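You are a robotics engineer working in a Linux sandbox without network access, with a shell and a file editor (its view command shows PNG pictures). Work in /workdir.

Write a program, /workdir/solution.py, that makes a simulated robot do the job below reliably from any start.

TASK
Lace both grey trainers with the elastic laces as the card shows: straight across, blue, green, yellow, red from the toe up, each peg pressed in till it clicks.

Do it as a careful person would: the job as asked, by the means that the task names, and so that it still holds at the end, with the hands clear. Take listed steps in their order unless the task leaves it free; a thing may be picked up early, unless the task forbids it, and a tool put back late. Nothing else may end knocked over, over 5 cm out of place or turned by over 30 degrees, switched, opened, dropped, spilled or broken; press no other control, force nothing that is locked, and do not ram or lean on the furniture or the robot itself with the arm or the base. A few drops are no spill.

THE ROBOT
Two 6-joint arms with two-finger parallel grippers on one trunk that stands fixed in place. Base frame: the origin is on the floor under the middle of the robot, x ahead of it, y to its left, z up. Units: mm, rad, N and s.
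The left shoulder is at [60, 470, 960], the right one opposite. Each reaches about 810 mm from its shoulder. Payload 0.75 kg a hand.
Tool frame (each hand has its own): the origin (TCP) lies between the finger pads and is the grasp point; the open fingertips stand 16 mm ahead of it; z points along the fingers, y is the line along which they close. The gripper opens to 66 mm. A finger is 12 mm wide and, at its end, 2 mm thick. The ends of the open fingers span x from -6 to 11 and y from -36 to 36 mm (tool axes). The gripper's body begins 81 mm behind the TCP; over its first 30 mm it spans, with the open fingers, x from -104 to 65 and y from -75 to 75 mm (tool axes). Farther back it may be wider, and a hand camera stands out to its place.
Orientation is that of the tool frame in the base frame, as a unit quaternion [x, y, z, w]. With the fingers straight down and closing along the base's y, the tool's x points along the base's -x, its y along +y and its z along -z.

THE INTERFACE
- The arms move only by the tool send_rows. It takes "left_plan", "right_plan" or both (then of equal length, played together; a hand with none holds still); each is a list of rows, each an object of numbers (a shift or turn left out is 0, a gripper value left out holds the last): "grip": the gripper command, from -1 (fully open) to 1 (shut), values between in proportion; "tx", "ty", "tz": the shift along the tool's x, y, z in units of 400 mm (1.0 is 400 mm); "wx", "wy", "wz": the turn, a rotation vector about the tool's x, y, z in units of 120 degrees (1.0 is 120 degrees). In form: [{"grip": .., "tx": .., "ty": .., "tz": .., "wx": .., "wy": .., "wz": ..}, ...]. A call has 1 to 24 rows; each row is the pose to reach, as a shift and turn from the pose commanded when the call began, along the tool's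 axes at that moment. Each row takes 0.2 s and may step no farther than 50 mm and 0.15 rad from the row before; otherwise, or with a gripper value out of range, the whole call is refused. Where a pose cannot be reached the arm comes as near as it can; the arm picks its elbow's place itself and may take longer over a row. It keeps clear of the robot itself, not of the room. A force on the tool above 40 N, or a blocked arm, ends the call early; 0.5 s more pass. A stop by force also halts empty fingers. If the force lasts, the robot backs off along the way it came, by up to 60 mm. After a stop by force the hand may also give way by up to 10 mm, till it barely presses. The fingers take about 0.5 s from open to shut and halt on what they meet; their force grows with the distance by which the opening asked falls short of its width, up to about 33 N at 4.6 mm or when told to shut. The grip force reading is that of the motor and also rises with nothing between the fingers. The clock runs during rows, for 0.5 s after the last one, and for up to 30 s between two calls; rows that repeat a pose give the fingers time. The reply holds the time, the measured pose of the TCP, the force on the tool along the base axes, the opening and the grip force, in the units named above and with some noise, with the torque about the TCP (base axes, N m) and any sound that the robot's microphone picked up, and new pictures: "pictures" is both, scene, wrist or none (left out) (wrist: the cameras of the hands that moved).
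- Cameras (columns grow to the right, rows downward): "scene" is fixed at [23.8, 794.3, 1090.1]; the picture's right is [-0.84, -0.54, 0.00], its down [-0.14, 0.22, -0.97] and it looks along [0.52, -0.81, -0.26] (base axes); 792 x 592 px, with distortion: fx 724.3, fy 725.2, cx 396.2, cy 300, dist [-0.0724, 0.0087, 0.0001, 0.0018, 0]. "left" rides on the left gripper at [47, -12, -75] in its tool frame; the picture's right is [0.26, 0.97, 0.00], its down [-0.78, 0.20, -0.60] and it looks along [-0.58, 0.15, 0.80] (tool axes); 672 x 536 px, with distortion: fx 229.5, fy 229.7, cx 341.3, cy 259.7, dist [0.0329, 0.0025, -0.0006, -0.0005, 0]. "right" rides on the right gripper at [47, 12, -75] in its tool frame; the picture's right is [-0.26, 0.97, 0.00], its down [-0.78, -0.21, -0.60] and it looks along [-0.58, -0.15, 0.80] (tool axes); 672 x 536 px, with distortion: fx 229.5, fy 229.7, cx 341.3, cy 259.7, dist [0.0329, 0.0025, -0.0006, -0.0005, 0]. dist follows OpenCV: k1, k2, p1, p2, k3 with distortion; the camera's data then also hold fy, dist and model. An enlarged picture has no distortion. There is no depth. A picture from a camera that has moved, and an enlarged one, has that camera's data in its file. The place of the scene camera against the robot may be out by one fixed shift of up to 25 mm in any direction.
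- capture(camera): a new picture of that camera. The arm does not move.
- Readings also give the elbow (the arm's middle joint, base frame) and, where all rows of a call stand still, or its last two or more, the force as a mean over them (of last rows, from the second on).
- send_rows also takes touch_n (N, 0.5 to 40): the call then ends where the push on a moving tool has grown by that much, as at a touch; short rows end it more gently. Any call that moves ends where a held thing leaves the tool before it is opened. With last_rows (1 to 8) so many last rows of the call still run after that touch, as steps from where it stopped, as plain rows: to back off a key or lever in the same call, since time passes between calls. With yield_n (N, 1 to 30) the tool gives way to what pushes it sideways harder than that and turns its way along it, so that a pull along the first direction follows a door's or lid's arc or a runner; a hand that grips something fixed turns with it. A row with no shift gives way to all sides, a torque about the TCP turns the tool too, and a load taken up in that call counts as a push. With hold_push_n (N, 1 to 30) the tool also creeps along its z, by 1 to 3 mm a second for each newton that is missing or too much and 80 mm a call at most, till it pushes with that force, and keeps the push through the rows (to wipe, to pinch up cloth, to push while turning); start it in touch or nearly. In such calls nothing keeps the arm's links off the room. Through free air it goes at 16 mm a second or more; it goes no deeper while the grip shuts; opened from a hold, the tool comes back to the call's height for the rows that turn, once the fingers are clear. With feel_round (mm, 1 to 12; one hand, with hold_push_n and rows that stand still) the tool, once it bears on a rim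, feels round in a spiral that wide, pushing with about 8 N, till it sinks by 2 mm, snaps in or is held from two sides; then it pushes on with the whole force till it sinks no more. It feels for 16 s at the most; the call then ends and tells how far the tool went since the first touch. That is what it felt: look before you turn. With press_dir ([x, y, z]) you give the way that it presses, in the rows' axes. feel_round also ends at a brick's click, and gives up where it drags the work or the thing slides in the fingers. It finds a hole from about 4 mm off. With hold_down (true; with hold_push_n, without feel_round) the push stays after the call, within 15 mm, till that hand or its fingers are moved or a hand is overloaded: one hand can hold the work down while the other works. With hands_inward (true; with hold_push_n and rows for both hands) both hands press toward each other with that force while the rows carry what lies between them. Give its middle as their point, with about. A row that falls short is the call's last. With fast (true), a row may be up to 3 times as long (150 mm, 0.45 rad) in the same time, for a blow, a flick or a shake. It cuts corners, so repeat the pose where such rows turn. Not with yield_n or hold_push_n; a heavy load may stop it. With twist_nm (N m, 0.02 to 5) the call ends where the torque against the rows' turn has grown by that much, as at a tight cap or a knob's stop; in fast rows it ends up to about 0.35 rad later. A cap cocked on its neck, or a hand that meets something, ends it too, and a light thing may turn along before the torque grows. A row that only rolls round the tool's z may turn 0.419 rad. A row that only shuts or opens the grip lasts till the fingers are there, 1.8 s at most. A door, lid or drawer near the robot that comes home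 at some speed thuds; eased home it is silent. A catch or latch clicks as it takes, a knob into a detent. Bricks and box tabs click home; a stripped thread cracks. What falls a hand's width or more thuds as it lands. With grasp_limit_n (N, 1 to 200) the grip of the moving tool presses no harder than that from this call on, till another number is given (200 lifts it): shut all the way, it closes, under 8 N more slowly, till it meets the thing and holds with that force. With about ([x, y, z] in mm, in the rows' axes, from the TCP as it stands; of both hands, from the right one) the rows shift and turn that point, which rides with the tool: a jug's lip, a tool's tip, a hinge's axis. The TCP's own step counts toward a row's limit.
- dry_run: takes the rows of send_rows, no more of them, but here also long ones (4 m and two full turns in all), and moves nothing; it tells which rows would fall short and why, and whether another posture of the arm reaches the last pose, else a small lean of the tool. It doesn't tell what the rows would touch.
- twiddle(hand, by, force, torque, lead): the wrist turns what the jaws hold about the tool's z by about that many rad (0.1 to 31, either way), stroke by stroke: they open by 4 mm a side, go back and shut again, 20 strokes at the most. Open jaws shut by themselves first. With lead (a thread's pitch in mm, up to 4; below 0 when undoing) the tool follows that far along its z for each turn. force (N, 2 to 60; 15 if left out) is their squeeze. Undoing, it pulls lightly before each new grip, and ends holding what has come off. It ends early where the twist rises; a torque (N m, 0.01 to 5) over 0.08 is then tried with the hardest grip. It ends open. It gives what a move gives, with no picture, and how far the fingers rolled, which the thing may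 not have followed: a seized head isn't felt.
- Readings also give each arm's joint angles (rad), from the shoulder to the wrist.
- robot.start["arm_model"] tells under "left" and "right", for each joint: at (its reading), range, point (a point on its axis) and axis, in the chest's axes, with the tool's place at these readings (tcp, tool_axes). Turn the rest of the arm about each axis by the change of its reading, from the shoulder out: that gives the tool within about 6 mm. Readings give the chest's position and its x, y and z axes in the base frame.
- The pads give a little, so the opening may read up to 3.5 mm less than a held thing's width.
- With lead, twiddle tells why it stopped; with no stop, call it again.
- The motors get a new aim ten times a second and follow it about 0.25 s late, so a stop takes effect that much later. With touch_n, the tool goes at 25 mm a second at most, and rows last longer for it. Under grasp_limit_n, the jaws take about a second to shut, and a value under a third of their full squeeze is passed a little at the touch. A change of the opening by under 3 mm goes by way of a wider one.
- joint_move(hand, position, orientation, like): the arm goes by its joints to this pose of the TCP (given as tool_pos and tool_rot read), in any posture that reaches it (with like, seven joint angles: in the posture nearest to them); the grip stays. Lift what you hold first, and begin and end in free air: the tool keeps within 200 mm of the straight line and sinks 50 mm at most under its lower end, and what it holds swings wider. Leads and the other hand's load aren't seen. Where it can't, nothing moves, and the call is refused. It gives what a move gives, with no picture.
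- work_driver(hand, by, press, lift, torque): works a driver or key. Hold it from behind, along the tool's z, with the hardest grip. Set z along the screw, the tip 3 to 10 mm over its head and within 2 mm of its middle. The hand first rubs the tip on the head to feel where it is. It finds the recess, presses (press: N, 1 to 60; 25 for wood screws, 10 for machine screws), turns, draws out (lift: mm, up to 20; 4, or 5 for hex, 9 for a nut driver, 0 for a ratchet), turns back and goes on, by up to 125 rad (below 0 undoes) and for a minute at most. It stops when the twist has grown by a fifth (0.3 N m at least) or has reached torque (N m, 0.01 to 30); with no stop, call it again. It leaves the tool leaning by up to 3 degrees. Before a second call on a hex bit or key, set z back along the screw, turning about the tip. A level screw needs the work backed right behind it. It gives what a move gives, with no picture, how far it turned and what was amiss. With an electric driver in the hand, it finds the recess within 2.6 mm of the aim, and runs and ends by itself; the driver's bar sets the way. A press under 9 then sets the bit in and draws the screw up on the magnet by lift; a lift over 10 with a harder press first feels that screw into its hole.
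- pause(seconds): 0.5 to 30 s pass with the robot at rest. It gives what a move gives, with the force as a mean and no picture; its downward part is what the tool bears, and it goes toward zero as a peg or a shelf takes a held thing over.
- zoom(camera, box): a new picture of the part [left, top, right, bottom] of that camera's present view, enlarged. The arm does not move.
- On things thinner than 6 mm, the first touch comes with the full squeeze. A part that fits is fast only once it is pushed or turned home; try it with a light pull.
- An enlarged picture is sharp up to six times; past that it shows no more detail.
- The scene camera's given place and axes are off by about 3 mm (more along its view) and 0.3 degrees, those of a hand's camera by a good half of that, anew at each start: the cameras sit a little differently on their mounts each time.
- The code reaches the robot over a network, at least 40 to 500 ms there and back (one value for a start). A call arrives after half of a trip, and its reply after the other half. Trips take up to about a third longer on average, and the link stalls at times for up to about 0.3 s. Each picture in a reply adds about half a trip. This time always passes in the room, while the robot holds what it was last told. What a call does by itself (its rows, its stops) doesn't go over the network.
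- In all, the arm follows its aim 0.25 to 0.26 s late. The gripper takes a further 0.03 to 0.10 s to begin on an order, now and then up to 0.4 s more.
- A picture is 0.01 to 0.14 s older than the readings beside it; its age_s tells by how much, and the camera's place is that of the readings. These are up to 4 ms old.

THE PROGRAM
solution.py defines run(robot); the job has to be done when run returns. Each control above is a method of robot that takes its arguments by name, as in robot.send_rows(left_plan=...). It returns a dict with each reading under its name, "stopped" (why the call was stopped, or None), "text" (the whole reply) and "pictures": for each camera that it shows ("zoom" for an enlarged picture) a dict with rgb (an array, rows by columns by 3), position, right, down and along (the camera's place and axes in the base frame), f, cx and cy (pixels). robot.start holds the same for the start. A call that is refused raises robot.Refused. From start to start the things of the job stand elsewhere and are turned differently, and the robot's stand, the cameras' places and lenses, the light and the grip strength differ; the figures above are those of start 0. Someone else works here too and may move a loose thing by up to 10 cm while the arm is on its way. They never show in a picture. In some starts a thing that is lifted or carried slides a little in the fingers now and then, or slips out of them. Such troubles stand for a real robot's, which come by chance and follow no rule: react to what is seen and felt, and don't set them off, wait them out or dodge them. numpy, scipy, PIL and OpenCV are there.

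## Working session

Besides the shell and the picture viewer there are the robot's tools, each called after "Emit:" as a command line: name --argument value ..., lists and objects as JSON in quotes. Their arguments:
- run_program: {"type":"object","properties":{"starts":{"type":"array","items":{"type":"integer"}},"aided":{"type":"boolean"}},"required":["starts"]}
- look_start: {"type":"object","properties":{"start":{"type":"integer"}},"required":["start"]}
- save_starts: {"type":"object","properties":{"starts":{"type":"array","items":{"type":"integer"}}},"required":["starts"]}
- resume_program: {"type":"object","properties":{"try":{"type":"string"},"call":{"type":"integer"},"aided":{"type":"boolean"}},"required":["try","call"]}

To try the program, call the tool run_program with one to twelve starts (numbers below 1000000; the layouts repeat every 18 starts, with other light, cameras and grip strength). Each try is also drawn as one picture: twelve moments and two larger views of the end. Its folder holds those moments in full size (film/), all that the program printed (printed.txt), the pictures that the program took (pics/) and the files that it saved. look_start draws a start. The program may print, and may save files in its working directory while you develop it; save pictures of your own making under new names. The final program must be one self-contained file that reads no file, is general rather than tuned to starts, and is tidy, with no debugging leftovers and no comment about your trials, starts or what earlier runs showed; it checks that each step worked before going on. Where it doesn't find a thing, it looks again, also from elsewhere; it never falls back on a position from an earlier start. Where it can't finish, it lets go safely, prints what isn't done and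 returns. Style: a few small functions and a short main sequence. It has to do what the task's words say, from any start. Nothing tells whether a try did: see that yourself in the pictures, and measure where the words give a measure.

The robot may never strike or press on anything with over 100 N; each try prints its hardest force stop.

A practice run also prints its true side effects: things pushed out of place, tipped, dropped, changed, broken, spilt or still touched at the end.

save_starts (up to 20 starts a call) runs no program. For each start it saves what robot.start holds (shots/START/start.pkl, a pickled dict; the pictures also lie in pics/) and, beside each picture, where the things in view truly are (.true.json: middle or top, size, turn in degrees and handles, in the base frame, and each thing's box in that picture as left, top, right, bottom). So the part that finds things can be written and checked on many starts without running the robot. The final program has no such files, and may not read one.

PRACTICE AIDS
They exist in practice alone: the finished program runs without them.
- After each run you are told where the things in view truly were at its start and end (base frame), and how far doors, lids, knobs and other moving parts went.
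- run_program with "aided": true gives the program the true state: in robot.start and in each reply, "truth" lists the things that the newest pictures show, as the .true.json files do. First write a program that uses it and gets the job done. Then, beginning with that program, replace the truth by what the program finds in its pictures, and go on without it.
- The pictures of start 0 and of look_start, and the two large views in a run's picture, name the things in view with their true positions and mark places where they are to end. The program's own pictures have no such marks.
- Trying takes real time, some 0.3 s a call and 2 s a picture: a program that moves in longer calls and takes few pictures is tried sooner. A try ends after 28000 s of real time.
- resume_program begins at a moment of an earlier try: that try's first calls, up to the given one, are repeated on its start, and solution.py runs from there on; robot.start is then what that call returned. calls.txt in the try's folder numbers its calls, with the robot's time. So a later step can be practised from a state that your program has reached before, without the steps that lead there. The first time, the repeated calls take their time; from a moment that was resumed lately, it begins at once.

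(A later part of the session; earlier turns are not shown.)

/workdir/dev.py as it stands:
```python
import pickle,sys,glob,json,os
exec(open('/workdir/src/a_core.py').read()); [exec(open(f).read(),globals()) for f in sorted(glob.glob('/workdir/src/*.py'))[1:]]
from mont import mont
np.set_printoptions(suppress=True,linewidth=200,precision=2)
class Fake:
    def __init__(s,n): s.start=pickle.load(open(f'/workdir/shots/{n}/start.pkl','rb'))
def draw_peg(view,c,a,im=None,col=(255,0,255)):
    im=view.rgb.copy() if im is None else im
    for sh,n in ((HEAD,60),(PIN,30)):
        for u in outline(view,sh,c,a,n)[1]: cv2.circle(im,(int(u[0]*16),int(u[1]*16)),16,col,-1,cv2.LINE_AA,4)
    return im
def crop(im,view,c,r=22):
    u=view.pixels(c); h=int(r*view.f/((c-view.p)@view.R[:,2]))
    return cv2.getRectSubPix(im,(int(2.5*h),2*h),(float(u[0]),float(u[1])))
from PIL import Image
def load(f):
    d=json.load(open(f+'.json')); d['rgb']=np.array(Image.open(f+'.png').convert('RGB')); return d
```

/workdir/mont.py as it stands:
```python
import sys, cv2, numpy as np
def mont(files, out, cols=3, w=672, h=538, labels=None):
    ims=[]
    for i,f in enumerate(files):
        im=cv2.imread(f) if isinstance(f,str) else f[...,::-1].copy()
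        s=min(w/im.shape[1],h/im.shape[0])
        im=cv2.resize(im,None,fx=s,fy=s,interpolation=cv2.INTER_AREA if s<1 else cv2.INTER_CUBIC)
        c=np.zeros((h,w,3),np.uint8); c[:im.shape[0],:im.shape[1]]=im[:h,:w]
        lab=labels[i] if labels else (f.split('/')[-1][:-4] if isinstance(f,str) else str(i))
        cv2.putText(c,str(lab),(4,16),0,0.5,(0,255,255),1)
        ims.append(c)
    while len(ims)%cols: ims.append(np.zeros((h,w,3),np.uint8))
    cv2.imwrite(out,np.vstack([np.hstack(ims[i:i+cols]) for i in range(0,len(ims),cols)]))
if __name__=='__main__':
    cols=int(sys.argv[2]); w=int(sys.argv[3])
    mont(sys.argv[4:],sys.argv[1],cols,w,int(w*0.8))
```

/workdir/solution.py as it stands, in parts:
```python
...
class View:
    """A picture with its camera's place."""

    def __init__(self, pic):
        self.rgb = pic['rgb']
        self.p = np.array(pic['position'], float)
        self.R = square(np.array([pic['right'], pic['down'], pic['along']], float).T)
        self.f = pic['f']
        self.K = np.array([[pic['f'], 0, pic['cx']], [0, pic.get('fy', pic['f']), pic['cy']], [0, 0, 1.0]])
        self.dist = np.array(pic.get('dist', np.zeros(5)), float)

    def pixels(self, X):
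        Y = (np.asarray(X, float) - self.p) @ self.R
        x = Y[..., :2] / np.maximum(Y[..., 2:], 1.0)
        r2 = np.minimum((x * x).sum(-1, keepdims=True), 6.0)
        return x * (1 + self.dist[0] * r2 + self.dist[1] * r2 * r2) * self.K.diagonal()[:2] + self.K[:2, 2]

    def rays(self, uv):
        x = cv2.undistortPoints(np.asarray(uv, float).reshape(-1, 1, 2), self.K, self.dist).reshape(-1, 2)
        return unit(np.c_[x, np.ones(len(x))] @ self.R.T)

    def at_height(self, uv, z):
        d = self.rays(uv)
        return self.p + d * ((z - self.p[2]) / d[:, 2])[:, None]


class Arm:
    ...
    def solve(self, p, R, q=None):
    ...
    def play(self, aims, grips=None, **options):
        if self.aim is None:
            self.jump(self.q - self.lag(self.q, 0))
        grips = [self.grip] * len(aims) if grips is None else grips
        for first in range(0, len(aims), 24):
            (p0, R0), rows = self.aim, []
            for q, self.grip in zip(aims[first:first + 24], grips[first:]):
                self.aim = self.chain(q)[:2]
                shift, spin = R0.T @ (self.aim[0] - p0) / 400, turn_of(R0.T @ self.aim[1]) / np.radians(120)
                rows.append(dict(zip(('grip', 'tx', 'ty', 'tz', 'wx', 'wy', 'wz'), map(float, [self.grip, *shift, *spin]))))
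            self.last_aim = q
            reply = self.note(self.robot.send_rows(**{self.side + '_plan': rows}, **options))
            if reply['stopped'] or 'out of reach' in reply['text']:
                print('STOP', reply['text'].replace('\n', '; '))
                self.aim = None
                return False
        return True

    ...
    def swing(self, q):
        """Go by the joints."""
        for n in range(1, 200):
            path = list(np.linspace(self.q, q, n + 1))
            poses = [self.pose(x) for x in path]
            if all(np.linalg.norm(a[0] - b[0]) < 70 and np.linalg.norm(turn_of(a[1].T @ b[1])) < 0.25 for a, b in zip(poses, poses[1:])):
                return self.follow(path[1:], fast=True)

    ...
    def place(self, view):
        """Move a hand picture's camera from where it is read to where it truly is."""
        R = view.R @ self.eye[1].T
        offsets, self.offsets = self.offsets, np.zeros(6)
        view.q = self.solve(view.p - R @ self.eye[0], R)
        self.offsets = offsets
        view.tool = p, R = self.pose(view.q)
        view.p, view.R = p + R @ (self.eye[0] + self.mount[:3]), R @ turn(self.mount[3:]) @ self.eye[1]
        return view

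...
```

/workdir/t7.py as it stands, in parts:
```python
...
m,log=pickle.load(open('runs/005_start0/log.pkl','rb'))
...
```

Emit:
resume_program --try "009_start0" --call 38 --aided true

```text
start 0: the program ran to its end; ended at 71 s after 21 calls; force stops 0; side effects: none; picture: runs/014_start0/film.png
truly, at the start (base frame, mm): blue elastic lace middle [446.0, 368.0, 744.0]; blue lace peg middle [440.0, 340.0, 746.0], turned 69.0 degrees; blue lace peg middle [458.0, 393.0, 746.0], turned -107.0 degrees; blue elastic lace middle [472.0, -139.0, 747.0]; blue lace peg middle [496.0, -154.0, 746.0], turned 150.0 degrees; blue lace peg middle [445.0, -137.0, 746.0], turned -9.0 degrees; green elastic lace middle [496.0, 265.0, 756.0]; green lace peg middle [512.0, 291.0, 758.0], turned -127.0 degrees; green lace peg middle [473.0, 245.0, 758.0], turned 46.0 degrees; green elastic lace middle [407.0, -194.0, 744.0]; green lace peg middle [419.0, -221.0, 746.0], turned 113.0 degrees; green lace peg middle [411.0, -164.0, 746.0], turned -96.0 degrees; yellow elastic lace middle [385.0, 328.0, 748.0]; yellow lace peg middle [378.0, 360.0, 746.0], turned -65.0 degrees; yellow lace peg middle [396.0, 298.0, 746.0], turned 99.0 degrees; yellow elastic lace middle [554.0, -94.0, 746.0]
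truly, at the end (base frame, mm): blue elastic lace middle [446.0, 368.0, 744.0]; blue lace peg middle [440.0, 340.0, 746.0], turned 69.0 degrees; blue lace peg middle [458.0, 393.0, 746.0], turned -107.0 degrees; green elastic lace middle [496.0, 265.0, 756.0]; green lace peg middle [512.0, 291.0, 758.0], turned -127.0 degrees; green lace peg middle [473.0, 245.0, 758.0], turned 46.0 degrees; yellow elastic lace middle [536.0, 156.0, 818.0]; yellow lace peg middle [535.0, 124.0, 822.0], turned 97.0 degrees; yellow lace peg middle [529.0, 187.0, 812.0], turned -87.0 degrees; yellow lace peg middle [522.0, -96.0, 750.0], turned 3.0 degrees; red elastic lace middle [489.0, 429.0, 743.0]; red lace peg middle [465.0, 404.0, 746.0], turned 43.0 degrees; red lace peg middle [518.0, 447.0, 746.0], turned -143.0 degrees; red elastic lace middle [385.0, -126.0, 747.0]; red lace peg middle [366.0, -156.0, 746.0], turned 46.0 degrees; grey trainer middle [508.0, 139.0, 789.0], turned -90.0 degrees
dict_keys(['stopped', 'text', 'time_s', 'left_tool_pos', 'left_tool_rot', 'left_contact_force', 'left_wrist_torque', 'left_grip_width', 'left_grip_force', 'left_joint angles', 'left_elbow', 'right_tool_pos', 'right_tool_rot', 'right_contact_force', 'right_wrist_torque', 'right_grip_width', 'right_grip_force', 'right_joint angles', 'right_elbow', "left joints allow a turn about the tool's z of", 'chest position', 'chest axes', 'truth', 'pictures', 'arm_model'])
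watch [ 0.97  0.76  1.81 -3.12  0.98 -0.31] [418.49  25.56 875.85]
snap 66.6 w 10.5 33.3 F [-3.   1.7  2.3] ['the left tool went since the first touch: [-2.2, 1.8, -5.0]', 'stopped in row 10 (left hand): it sank and bears again, or is held from two sides; the commanded pose is now the measured one']
     {'name': 'yellow elastic lace', 'centre': [535.0, 156.0, 818.0], 'corners': [[533.0, 181.0, 814.0], [538.0, 130.0, 821.0], [538.0, 130.0, 821.0], [533.0, 181.0, 814.0]]}
     {'name': 'yellow lace peg', 'centre': [535.0, 123.0, 822.0], 'yaw': 97.0, 'tilt': 105}
     {'name': 'yellow lace peg', 'centre': [529.0, 187.0, 812.0], 'yaw': -87.0, 'tilt': 96}
```

```bash
cd /workdir && python3 mont.py v/a.png 3 640 runs/014_start0/pics/*_zoom.png
```

```text
(no output)
```

View /workdir/v/a.png

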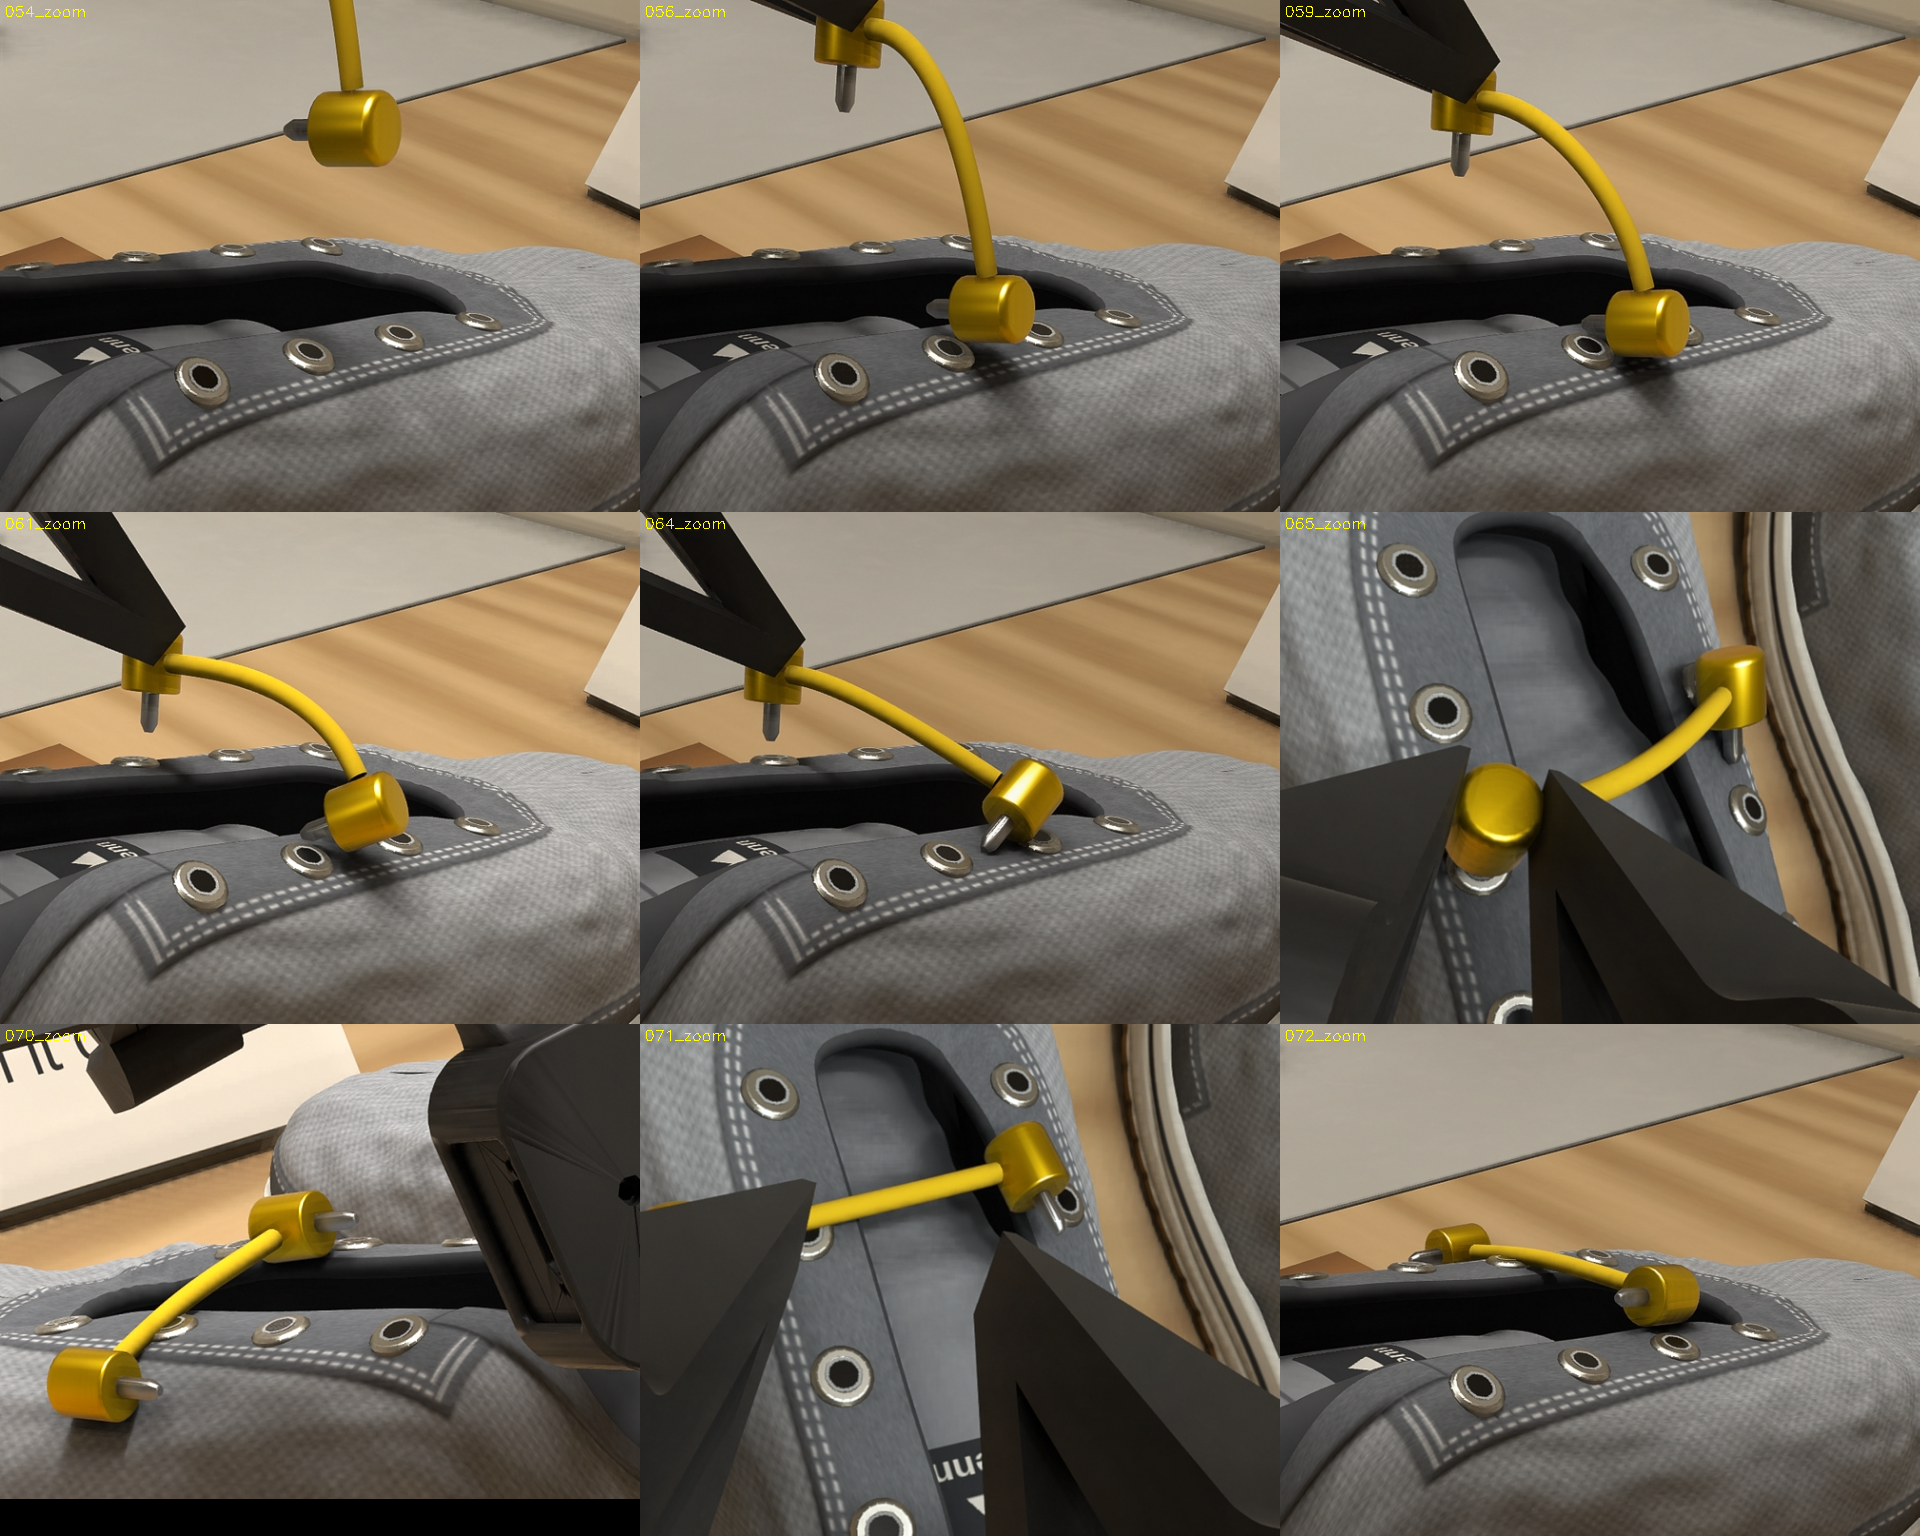

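```bash
cd /workdir
ls shots/3/pics; python3 mont.py v/a.png 5 400 $(for i in 0 1 2 3 4 5 6 7 8 9 10 11 12 13 14 15 16 17; do ls shots/$i/pics/*left.png; done)
```

```text
000_left.json
000_left.png
000_left.true.json
000_right.json
000_right.png
000_right.true.json
000_scene.json
000_scene.png
000_scene.true.json
```

View /workdir/v/a.png

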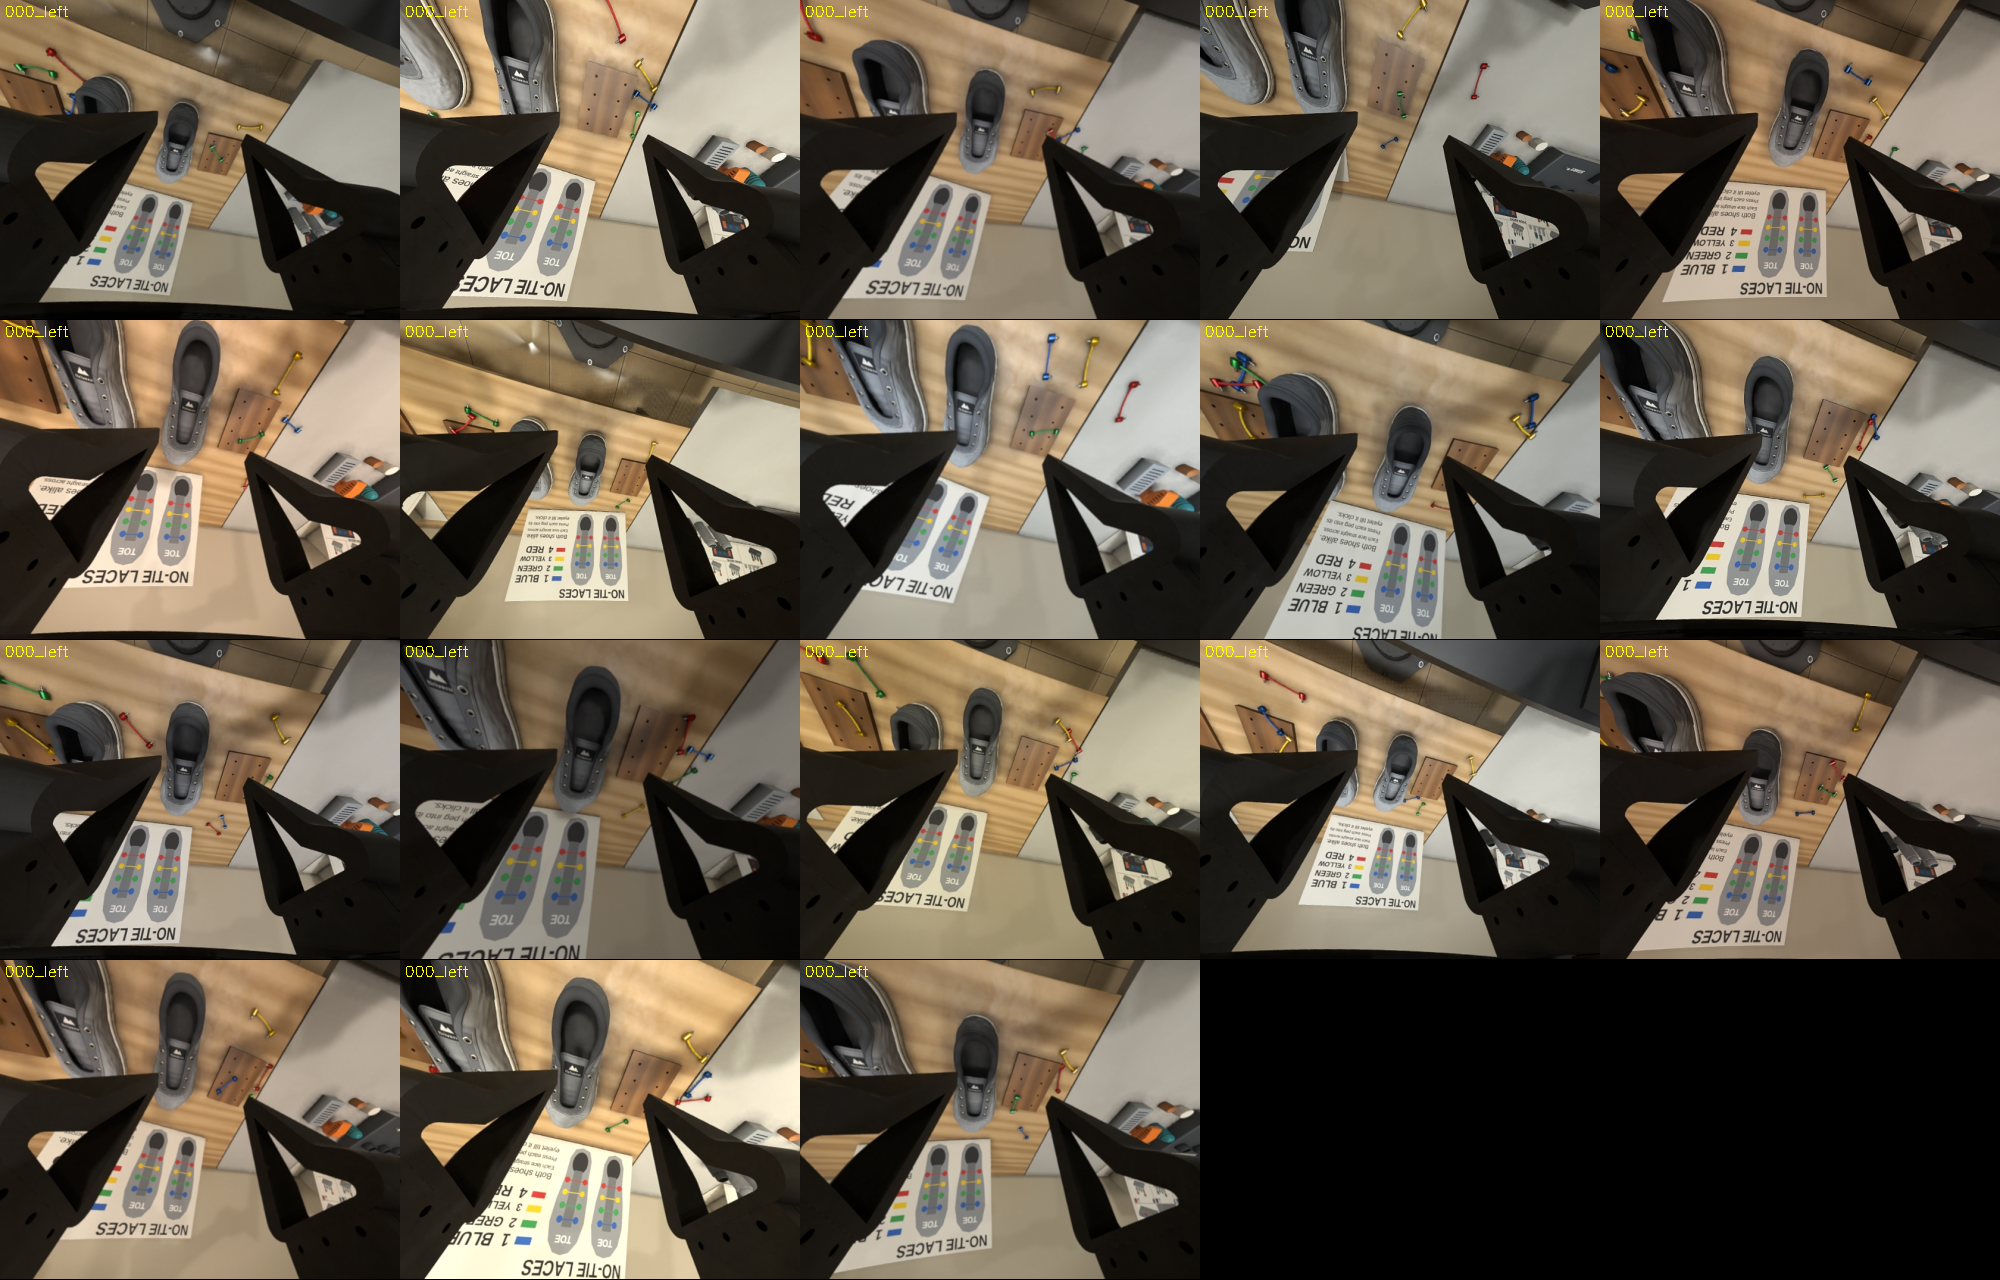

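```bash
cd /workdir
cat > t10.py <<'E'
from dev import *
for n in range(18):
    s=Fake(n).start; m=s['arm_model']['left']
    print(n,np.round(s['left_tool_pos']),np.round(s['right_tool_pos']),np.round(s['chest position']),np.round(s['pictures']['left']['f']), [round(t['centre'][2]) for t in json.load(open(f'shots/{n}/pics/000_scene.true.json'))][:0] if 0 else '')
print(np.array(m['range'])); print(np.array(m['point'])); print(np.array(m['axis'])); print(m['at'])
print(open('shots/3/pics/000_scene.true.json').read()[:600])
E
python3 t10.py; cat t7.py | head -60
```

```text
0 [ 314.  164. 1037.] [ 278.  -76. 1052.] [  0.  -0. 960.] 230.0 
1 [ 418.  229. 1008.] [ 374. -185. 1016.] [  0.   0. 960.] 230.0 
2 [ 337.  104. 1028.] [ 302. -183. 1087.] [ -0.  -0. 960.] 230.0 
3 [ 371.  322. 1068.] [342. -83. 971.] [ -0.   0. 960.] 230.0 
4 [ 337.  102. 1015.] [ 322. -146. 1063.] [ -0.  -0. 960.] 230.0 
5 [ 364.  203. 1036.] [345. -70. 971.] [ -0.  -0. 960.] 230.0 
6 [ 274.   91. 1061.] [ 258. -130. 1098.] [ -0.   0. 960.] 230.0 
7 [ 378.  306. 1031.] [352. -18. 970.] [  0.  -0. 960.] 230.0 
8 [345.  68. 971.] [ 321. -146. 1007.] [  0.  -0. 960.] 230.0 
9 [ 322.  146. 1008.] [ 310. -168. 1047.] [  0.   0. 960.] 230.0 
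10 [ 335.  111. 1000.] [ 319. -151. 1045.] [ -0.   0. 960.] 230.0 
11 [387. 156. 971.] [ 338.  -99. 1019.] [ -0.   0. 960.] 230.0 
12 [ 348.  232. 1064.] [350. -35. 970.] [  0.  -0. 960.] 230.0 
13 [ 269.  107. 1074.] [ 267. -111. 1067.] [  0.   0. 960.] 230.0 
14 [ 320.  149. 1013.] [ 357. -217. 1023.] [ -0.   0. 960.] 230.0 
15 [ 347.   62. 1037.] [ 312. -165. 1066.] [ -0.   0. 960.] 230.0 
16 [343.  82. 970.] [ 370. -192.  998.] [ -0.  -0. 960.] 230.0 
17 [ 334.  114. 1004.] [ 266. -113. 1063.] [  0.  -0. 960.] 230.0 
[[-3.05  3.05]
 [-1.82  1.22]
 [ 0.    0.  ]
 [ 0.03  3.11]
 [-3.05  3.05]
 [-1.83  2.2 ]
 [-3.05  3.05]]
[[ 60.  470.  -48. ]
 [ 60.  470.    0. ]
 [ 60.  470.    0. ]
 [153.7 348.3 264.5]
 [275.4 190.2 250.4]
 [336.2 111.2 243.3]
 [335.  112.6 138.6]]
[[ 0.    0.   -1.  ]
 [ 0.79  0.61  0.  ]
 [ 0.    0.    0.  ]
 [ 0.79  0.61  0.  ]
 [-0.61  0.79  0.07]
 [ 0.79  0.61 -0.  ]
 [ 0.01 -0.01  1.  ]]
[0.91473, 0.33022, 0.0, 1.31144, 0.00052, 1.51739, 0.91141]
{"time_s": 0.0, "things": [{"name": "blue elastic lace", "centre": [569.0, 336.0, 744.0], "corners": [[554.0, 350.0, 745.0], [586.0, 323.0, 745.0], [586.0, 323.0, 745.0], [554.0, 350.0, 745.0]], "top_z": 745.0, "box": [483, 283, 502, 290]}, {"name": "blue lace peg", "centre": [594.0, 323.0, 746.0], "size": [12.0, 12.0, 20.0], "yaw": 149.0, "tilt": 90, "foot_top_z": [739.0, 753.0], "box": [502, 285, 510, 293]}, {"name": "blue lace peg", "centre": [553.0, 358.0, 746.0], "size": [12.0, 12.0, 20.0], "yaw": -49.0, "tilt": 90, "foot_top_z": [739.0, 753.0], "box": [476, 279, 485, 286]}, {"name": "blu
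from dev import *
m,log=pickle.load(open('runs/005_start0/log.pkl','rb'))
ba=pickle.load(open('v/ba0.pkl','rb')); dets=pickle.load(open('v/dets.pkl','rb'))
M={}
for side in ('left','right'):
    A=Arm(Fake(0),side); X,N,poses,obs=ba[side]
    V={i:A.place(View(log[i][4]['pictures']['zoom'])) for i in poses}
    def setcal(x):
        A.offsets=np.r_[0,x[:5]]; A.mount=x[5:11]
        for v in V.values():
            p,R=A.pose(v.q); v.p,v.R=p+R@(A.eye[0]+A.mount[:3]),R@turn(A.mount[3:])@A.eye[1]
    def res(x):
        setcal(x); Y=x[11:].reshape(8,3)
        return np.r_[np.concatenate([(V[i].pixels(Y[k])-u)/V[i].f*180/0.15 for i,k,u in obs]),x[:5]/[.005,.005,.04,.04,.04],x[5:8]/1.5,x[8:11]/.003]
    s=least_squares(res,np.r_[np.zeros(11),X.ravel()],x_scale='jac'); setcal(s.x); X=s.x[11:].reshape(8,3)
    print(side,s.fun.std(),A.offsets*1000,A.mount*[1,1,1,1e3,1e3,1e3])
    N=[]
    for k in range(8):
        def res(x):
            n=unit(np.r_[x[:2],1]); B=tool_axes(n,np.array([1.,0,0]))[:,:2].T; r=[]
            for i,kk,u in obs:
                if kk==k:
                    U=V[i].pixels(X[k]+x[2]*CIRCLE@B); U-=U.mean(0); E=[d[1] for d in dets[i] if np.allclose(d[0],u)][0]
                    r.append((np.linalg.norm(U@np.linalg.inv(E).T,axis=1)-1)*np.linalg.norm(U,axis=1))
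            return np.concatenate(r)
        s=min((least_squares(res,[0.2,y,2.2],loss='soft_l1',f_scale=0.3) for y in (-.4,0,.4)),key=lambda s:s.cost); N.append(unit(np.r_[s.x[:2],1]))
    N=np.array(N); print(np.c_[X,N])
    o=X.mean(0); f=(X[0]+X[1]-X[6]-X[7])*[1,1,0]; Rm=tool_axes(UP,f)
    M[side]=((X-o*[1,1,0])@Rm,N@Rm); print(np.c_[M[side][0],M[side][1],np.degrees(np.arccos(M[side][1][:,2]))]); print(np.linalg.norm(X[::2]-X[1::2],axis=1))
mir=M['right'][0][[1,0,3,2,5,4,7,6]]*[1,-1,1]; L=M['left'][0]
r,rs=Rotation.align_vectors(L-L.mean(0),mir-mir.mean(0)); print('mirror',np.degrees(r.as_rotvec()),rs/8**.5)
```

```bash
cd /workdir && cp -r src src_old && cat > src/a_core.py <<'E'
import numpy as np
import cv2
from scipy.optimize import least_squares
from scipy.spatial.transform import Rotation

X_AXIS, Y_AXIS, UP = np.eye(3)
TABLE = 740.0
TIP = np.array([3.6, 0.0, 16.0])


class Failed(Exception):
    """A step did not work out."""


def norm(v):
    return np.linalg.norm(v, axis=-1)


def unit(v):
    return np.asarray(v, float) / np.maximum(norm(v), 1e-12)[..., None]


def dot(a, b):
    return (a * b).sum(-1)


def angle(a, b):
    return np.arccos(np.clip(dot(unit(a), unit(b)), -1, 1))


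def across(v, axis):
    return unit(v - axis * dot(v, axis)[..., None])


def turn(v):
    v = np.asarray(v, float)
    return Rotation.from_rotvec(v.reshape(-1, 3)).as_matrix().reshape(v.shape + (3,))


def about(axis, by):
    return turn(np.asarray(by)[..., None] * axis)


def turn_of(R):
    return Rotation.from_matrix(R).as_rotvec()


def apply(R, v):
    return (R @ np.asarray(v, float)[..., None])[..., 0]


def inverse(R):
    return np.swapaxes(R, -1, -2)


def frame(z, x):
    """Axes with this z, and with x as near as can be to this x."""
    z, x = np.broadcast_arrays(unit(z), x)
    x = across(x, z)
    return np.stack([x, np.cross(z, x), z], -1)


def leaning(lean, bearing):
    return np.stack(np.broadcast_arrays(np.sin(lean) * np.cos(bearing), np.sin(lean) * np.sin(bearing), np.cos(lean)), -1)


def grid(*values):
    return [v.ravel() for v in np.meshgrid(*values, indexing='ij')]


class View:
    """A picture with its camera's place."""

    def __init__(self, picture):
        self.rgb, self.f = picture['rgb'], picture['f']
        self.p = np.array(picture['position'], float)
        self.R = Rotation.from_matrix(np.array([picture[k] for k in ('right', 'down', 'along')]).T).as_matrix()
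        self.K = np.array([[self.f, 0, picture['cx']], [0, picture.get('fy', self.f), picture['cy']], [0, 0, 1.0]])
        self.dist = np.array(picture.get('dist', np.zeros(5)), float)
        self.size = np.array(self.rgb.shape[1::-1])
        self.maps = {}

    def pixels(self, X):
        Y = (X - self.p) @ self.R
        x = Y[..., :2] / np.maximum(Y[..., 2:], 1.0)
        r2 = np.minimum(dot(x, x), 6.0)[..., None]
        return x * (1 + self.dist[0] * r2 + self.dist[1] * r2 * r2) * self.K.diagonal()[:2] + self.K[:2, 2]

    def scale(self, X):
        """Pixels to the millimetre at a point."""
        return self.f / np.maximum((X - self.p) @ self.R[:, 2], 1.0)

    def rays(self, uv):
        x = cv2.undistortPoints(np.asarray(uv, float).reshape(-1, 1, 2), self.K, self.dist).reshape(-1, 2)
        return unit(np.c_[x, np.ones(len(x))] @ self.R.T)

    def at_height(self, uv, z):
        d = self.rays(uv)
        return self.p + d * ((z - self.p[2]) / np.minimum(d[:, 2], -0.01))[:, None]


class Arm:
    """One arm: its kinematics, their calibration, its moves and its camera."""
    JOINTS = [0, 1, 3, 4, 5, 6]
    TOOL = frame(X_AXIS, -UP)

    def __init__(self, robot, side):
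        self.robot, self.side, self.sign = robot, side, 1 if side == 'left' else -1
        model = robot.start['arm_model'][side]
        points, at = np.array(model['point']), model['at']
        self.limits = np.array(model['range'])[self.JOINTS]
        self.shoulder = points[1] + np.round(robot.start['chest position'], -1)
        self.upper, self.fore, self.hand = norm(np.diff([points[1], points[3], points[5], model['tcp']], axis=0))
        self.bend = angle(points[3] - points[1], UP) - at[1]
        self.offsets, self.mount = np.zeros(6), np.zeros(6)
        self.grip, self.aim, self.synced = -1.0, None, False
        self.trim = np.zeros((2, 6))
        self.note(robot.start)
        self.lens = View(robot.start['pictures'][side])
        R = Rotation.from_quat(robot.start[side + '_tool_rot']).as_matrix()
        self.eye = (self.lens.p - self.p) @ self.R, self.R.T @ self.lens.R

    def forward(self, q):
        q = np.moveaxis(q, -1, 0)
        waist = about(UP, -self.sign * q[0])
        fore = waist @ about(Y_AXIS, q[1] + q[2] - np.pi / 2)
        R = fore @ about(X_AXIS, -self.sign * q[3]) @ about(Y_AXIS, q[4]) @ about(X_AXIS, -self.sign * q[5]) @ self.TOOL
        elbow = self.shoulder + self.upper * leaning(q[1] + self.bend, -self.sign * q[0])
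        return elbow + self.fore * fore[..., 0] + self.hand * R[..., 2], R

    def backward(self, p, R):
        w = p - self.hand * R[..., 2] - self.shoulder
        bearing, d = np.arctan2(w[..., 1], w[..., 0]), norm(w)
        flex = np.arccos(np.clip((d * d - self.upper ** 2 - self.fore ** 2) / (2 * self.upper * self.fore), -1, 1))
        lean = angle(w, UP) - np.arctan2(self.fore * np.sin(flex), self.upper + self.fore * np.cos(flex))
        W = inverse(about(UP, bearing) @ about(Y_AXIS, lean + flex - np.pi / 2)) @ R @ self.TOOL.T
        rolls = np.arctan2(W[..., 1, 0], -W[..., 2, 0]), np.arctan2(W[..., 0, 1], W[..., 0, 2])
        return np.stack([-self.sign * bearing, lean - self.bend, flex + self.bend, -self.sign * rolls[0],
                         np.arccos(np.clip(W[..., 0, 0], -1, 1)), -self.sign * rolls[1]], -1)

    def pose(self, q):
        return self.forward(q + self.offsets)

    def joints(self, p, R):
        return self.backward(p, R) - self.offsets

    def room(self, q):
        """How far these joint angles are from a limit, a stretched elbow or a straight wrist (rad)."""
        low = np.maximum(self.limits[:, 0], [-9, -9, 0.5, -9, 0.2, -9])
        return np.minimum(q - low, self.limits[:, 1] - 0.04 - q).min(-1)

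    def note(self, reply):
        self.reply, self.width = reply, reply[self.side + '_grip_width']
        q = np.array(reply[self.side + '_joint angles'])[self.JOINTS]
        p = self.forward(q + np.vstack([np.zeros(6), 1e-4 * np.eye(6)]))[0]
        J = (p[1:] - p[0]) / 1e-4
        self.q = q + np.linalg.solve(J @ J.T + np.eye(6) * 330 ** 2, J @ (reply[self.side + '_tool_pos'] - p[0]))
        self.p, self.R = self.pose(self.q)
        return reply

    def lag(self, q, way):
        """How far the joints stay from their command, by their weight and friction; way is 1 rising, -1 falling."""
        p, R = self.forward(q)
        reach = norm((p - 110 * R[:, 2] - self.shoulder)[:2])
        rising = np.array([-2.5, 0.01 * reach, 0, -2, -3, -2]) / 1000 + self.trim[0]
        falling = np.array([2.7, 3.5 + 0.061 * reach, 14, 5, 4, 2]) / 1000 + self.trim[1]
        return (rising + falling) / 2 + way * (rising - falling) / 2

    def sync(self):
        """Set the commanded pose anew; only in free air."""
        q = self.q - self.lag(self.q, 0)
        self.aim = p, R = self.forward(q)
        self.note(self.robot.joint_move(hand=self.side, position=list(p), orientation=list(Rotation.from_matrix(R).as_quat()),
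                                        like=list(np.insert(q, 2, 0))))
        self.synced = True

    def send(self, rows, **options):
        rows = [dict(zip(('grip', 'tx', 'ty', 'tz', 'wx', 'wy', 'wz'), map(float, [self.grip, *row]))) for row in rows]
        reply = self.note(self.robot.send_rows(**{self.side + '_plan': rows}, **options))
        if reply['stopped'] or 'measured one' in reply['text'] or 'out of reach' in reply['text']:
            self.aim, self.synced = self.forward(self.q), False
            return False
        return True

    def follow(self, path, **options):
        """Pass through these joint angles, aiming off by the joints' lag."""
        aims, way = [], np.zeros(6)
        for before, q in zip([self.q, *path], path):
            way = np.clip(way + (q - before) / 0.001, -1, 1)
            aims.append(q - self.lag(q, way))
        self.way = way
        for first in range(0, len(aims), 24):
            (p0, R0), (p, R) = self.aim, self.forward(np.array(aims[first:first + 24]))
            self.aim = p[-1], R[-1]
            if not self.send(np.c_[(p - p0) @ R0 / 400, turn_of(R0.T @ R) / np.radians(120)], **options):
                raise Failed('the arm was stopped: ' + str(self.reply['stopped']))
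        LOG.append((self.side, self.q, aims[-1], way, path[-1]))

    def line(self, q, p, R, step):
        """The joint angles along a straight move of the tool."""
        p0, R0 = self.pose(q)
        w = turn_of(R @ R0.T)
        n = int(max(norm(p - p0) / step, norm(w) / 0.09)) + 1
        s = np.arange(1, n + 1)[:, None] / n
        return self.joints(p0 + s * (p - p0), turn(s * w) @ R0)

    def smooth(self, q, path):
        return self.room(path).min() > -0.08 and np.abs(np.diff([q, *path], axis=0)).max() < 0.6

    def go(self, p, R, step=25, within=None):
        path = self.line(self.q, p, R, step)
        if not self.smooth(self.q, path):
            raise Failed('a pose is out of reach')
        self.follow(path)
        for _ in range(3 if within else 0):
            if norm(self.p + self.R @ TIP - p - R @ TIP) < within:
                break
            self.follow(path[-1:])

    def swing(self, q, fast=True):
        """Go by the joints."""
        if not self.synced:
            self.sync()
        p, R = self.pose(np.linspace(self.q, q, 41))
        pace = max(norm(np.diff(p, axis=0)).max() / 32, norm(turn_of(inverse(R[1:]) @ R[:-1])).max() / 0.11, np.abs(q - self.q).max() / 40 / 0.15)
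        self.follow(np.linspace(self.q, q, int(40 * pace / (2.2 if fast else 1)) + 2)[1:], fast=fast)

    def open_to(self, width, **options):
        self.grip = np.clip(1 - width / 33.0, -1, 1)
        self.send(np.zeros((2, 6)), **options)

    def place(self, view):
        """Move a hand picture's camera from where it is read to where it truly is."""
        if not hasattr(view, 'q'):
            R = view.R @ self.eye[1].T
            view.q = self.backward(view.p - R @ self.eye[0], R)
        view.tool = p, R = self.pose(view.q)
        view.p, view.R = p + R @ (self.eye[0] + self.mount[:3]), R @ turn(self.mount[3:]) @ self.eye[1]
        return view

    def look(self):
        return self.place(View(self.robot.capture(camera=self.side)['pictures'][self.side]))

    def zoom(self, X, radius):
        """An enlarged picture that reaches so far round a point."""
        lens = self.lens
        lens.p, lens.R = self.p + self.R @ self.eye[0], self.R @ self.eye[1]
        half = np.clip(lens.scale(X) * radius, 45, 260) * np.array([1.25, 1])
        uv = np.clip(lens.pixels(X), half, lens.size - half)
        view = self.place(View(self.robot.zoom(camera=self.side, box=[int(v) for v in np.r_[uv - half, uv + half]])['pictures']['zoom']))
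        view.width = self.width
        return view

LOG = []
E
sed -i 's/tool_axes(/frame(/g' src/b_peg.py src/c_shoe.py exp_common.py
cat > t11.py <<'E'
from dev import *
for n in (0,3,7,12):
  for side in ('left','right'):
    A=Arm(Fake(n),side); s=A.robot.start
    q=np.array(s[side+'_joint angles'])[A.JOINTS]; p,R=A.forward(q)
    Rr=Rotation.from_quat(s[side+'_tool_rot']).as_matrix()
    print(side,A.upper,A.fore,A.hand,A.bend,p-s[side+'_tool_pos'],turn_of(R.T@Rr)*1000,A.eye[0], (A.backward(p,R)-q).round(5))
q=np.random.uniform([-1,-.5,.5,-3,.2,-3],[1,1,2,3,2,3],(100,6)); print(np.abs(A.backward(*A.forward(q))-q).max())
print(A.eye[1], np.array(s['arm_model']['right']['axis']))
E
python3 t11.py
```

```text
left 305.83363124417826 300.02461565678243 199.72668825172062 0.19593403783878305 [-0.02 -0.13  0.18] [-0.13  0.17 -2.  ] [ 46.81 -12.31 -74.84] [ 0. -0.  0. -0.  0.  0.]
right 305.85715620204144 300.0199326711477 199.73046838176694 0.19586871569866138 [-0.02  0.24 -0.04] [ 0.8  -0.48  0.01] [ 47.19  12.77 -76.42] [ 0. -0.  0. -0. -0.  0.]
left 305.88280435487053 300.0866708136168 199.82004403963086 0.19582291576512736 [-0.34 -0.12  0.02] [ 0.45 -1.04 -1.95] [ 46.64 -12.29 -75.  ] [ 0.  0. -0.  0.  0. -0.]
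right 305.88620433095707 299.9617642300431 199.73174509826924 0.1960475067113357 [-0.22  0.49  0.38] [ 1.13 -1.88  1.82] [ 47.13  12.81 -76.33] [ 0.  0.  0. -0.  0.  0.]
left 305.8477072008224 299.9489289862526 199.8163406731291 0.19606145886284515 [ 0.07 -0.13 -0.37] [-1.42 -2.81 -1.02] [ 46.76 -11.88 -74.74] [-0. -0.  0. -0. -0. -0.]
right 305.8462031806182 300.0663260014359 199.73565029808773 0.1957587962222047 [-0.1  -0.25 -0.02] [-0.28 -2.55  1.02] [ 47.04  12.87 -76.22] [ 0.  0.  0. -0. -0.  0.]
left 305.9008662949485 299.9578137005269 199.7190526714965 0.19596335221162942 [0.08 0.54 0.38] [0.71 0.16 0.07] [ 46.92 -12.76 -74.93] [ 0. -0.  0.  0.  0. -0.]
right 305.84180551389636 299.9530796641368 199.7315698631541 0.19606627401570542 [-0.04 -0.11  0.4 ] [-0.46 -1.68  0.01] [ 46.86  12.64 -76.13] [ 0. -0.  0.  0. -0.  0.]
2.886579864025407e-15
[[-0.26 -0.78 -0.58]
 [ 0.97 -0.21 -0.15]
 [ 0.   -0.6   0.8 ]] [[ 0.    0.    1.  ]
 [-0.83  0.55  0.  ]
 [ 0.    0.    0.  ]
 [-0.83  0.55  0.  ]
 [ 0.55  0.83  0.01]
 [-0.83  0.55  0.  ]
 [-0.01 -0.01 -1.  ]]
```

```bash
cd /workdir && python3 - <<'E'
s=open('src/a_core.py').read()
s=s.replace("""        R = Rotation.from_quat(robot.start[side + '_tool_rot']).as_matrix()
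        self.eye = (self.lens.p - self.p) @ R""","XX")
s=s.replace("""        R = Rotation.from_quat(robot.start[side + '_tool_rot']).as_matrix()
""","")
open('src/a_core.py','w').write(s)
E
cat > t11.py <<'E'
from dev import *
for side in ('left','right'):
  A0=Arm(Fake(0),side)
  for n in range(9):
    A=Arm(Fake(n),side)
    print(side,A.eye[0],turn_of(A0.eye[1].T@A.eye[1])*1000)
E
python3 t11.py; cat shots/3/pics/000_left.json
```

```text
left [ 46.81 -12.31 -74.84] [0. 0. 0.]
left [ 46.68 -12.39 -74.87] [-1.15 -3.37  0.07]
left [ 47.14 -12.18 -74.91] [ 0.21 -3.77  0.26]
left [ 46.64 -12.29 -75.  ] [-3.19 -3.83 -1.48]
left [ 46.81 -12.62 -74.7 ] [-1.17 -2.07  2.2 ]
left [ 47.01 -12.31 -74.75] [-1.3  -1.62 -1.07]
left [ 46.61 -12.8  -74.89] [ 0.24 -3.01 -0.7 ]
left [ 46.76 -11.88 -74.74] [-1.07 -2.28 -0.29]
left [ 47.63 -12.65 -74.68] [-0.59 -2.45  0.16]
right [ 47.19  12.77 -76.42] [0. 0. 0.]
right [ 47.56  12.65 -76.09] [-1.54 -3.73  0.9 ]
right [ 47.2   12.57 -76.1 ] [ 1.22 -3.46 -0.92]
right [ 47.13  12.81 -76.33] [-3.99 -1.39  0.89]
right [ 46.98  12.57 -76.37] [-1.54 -2.4   0.17]
right [ 46.97  12.9  -76.94] [-1.03 -1.58 -0.52]
right [ 46.76  12.74 -76.87] [-0.26 -2.48  0.17]
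right [ 47.04  12.87 -76.22] [-0.83 -2.71  0.49]
right [ 47.13  12.17 -76.43] [ 0.   -2.53  1.28]
{"position": [325.2, 308.8, 1143.2], "right": [-0.2535, 0.9673, 0.0093], "down": [0.7816, 0.1992, 0.5911], "along": [0.57, 0.1571, -0.8065], "f": 229.5, "cx": 341.3, "cy": 259.7, "fy": 229.7, "dist": [0.0329, 0.0025, -0.0006, -0.0005, 0], "model": "radial", "age_s": 0.029}
```

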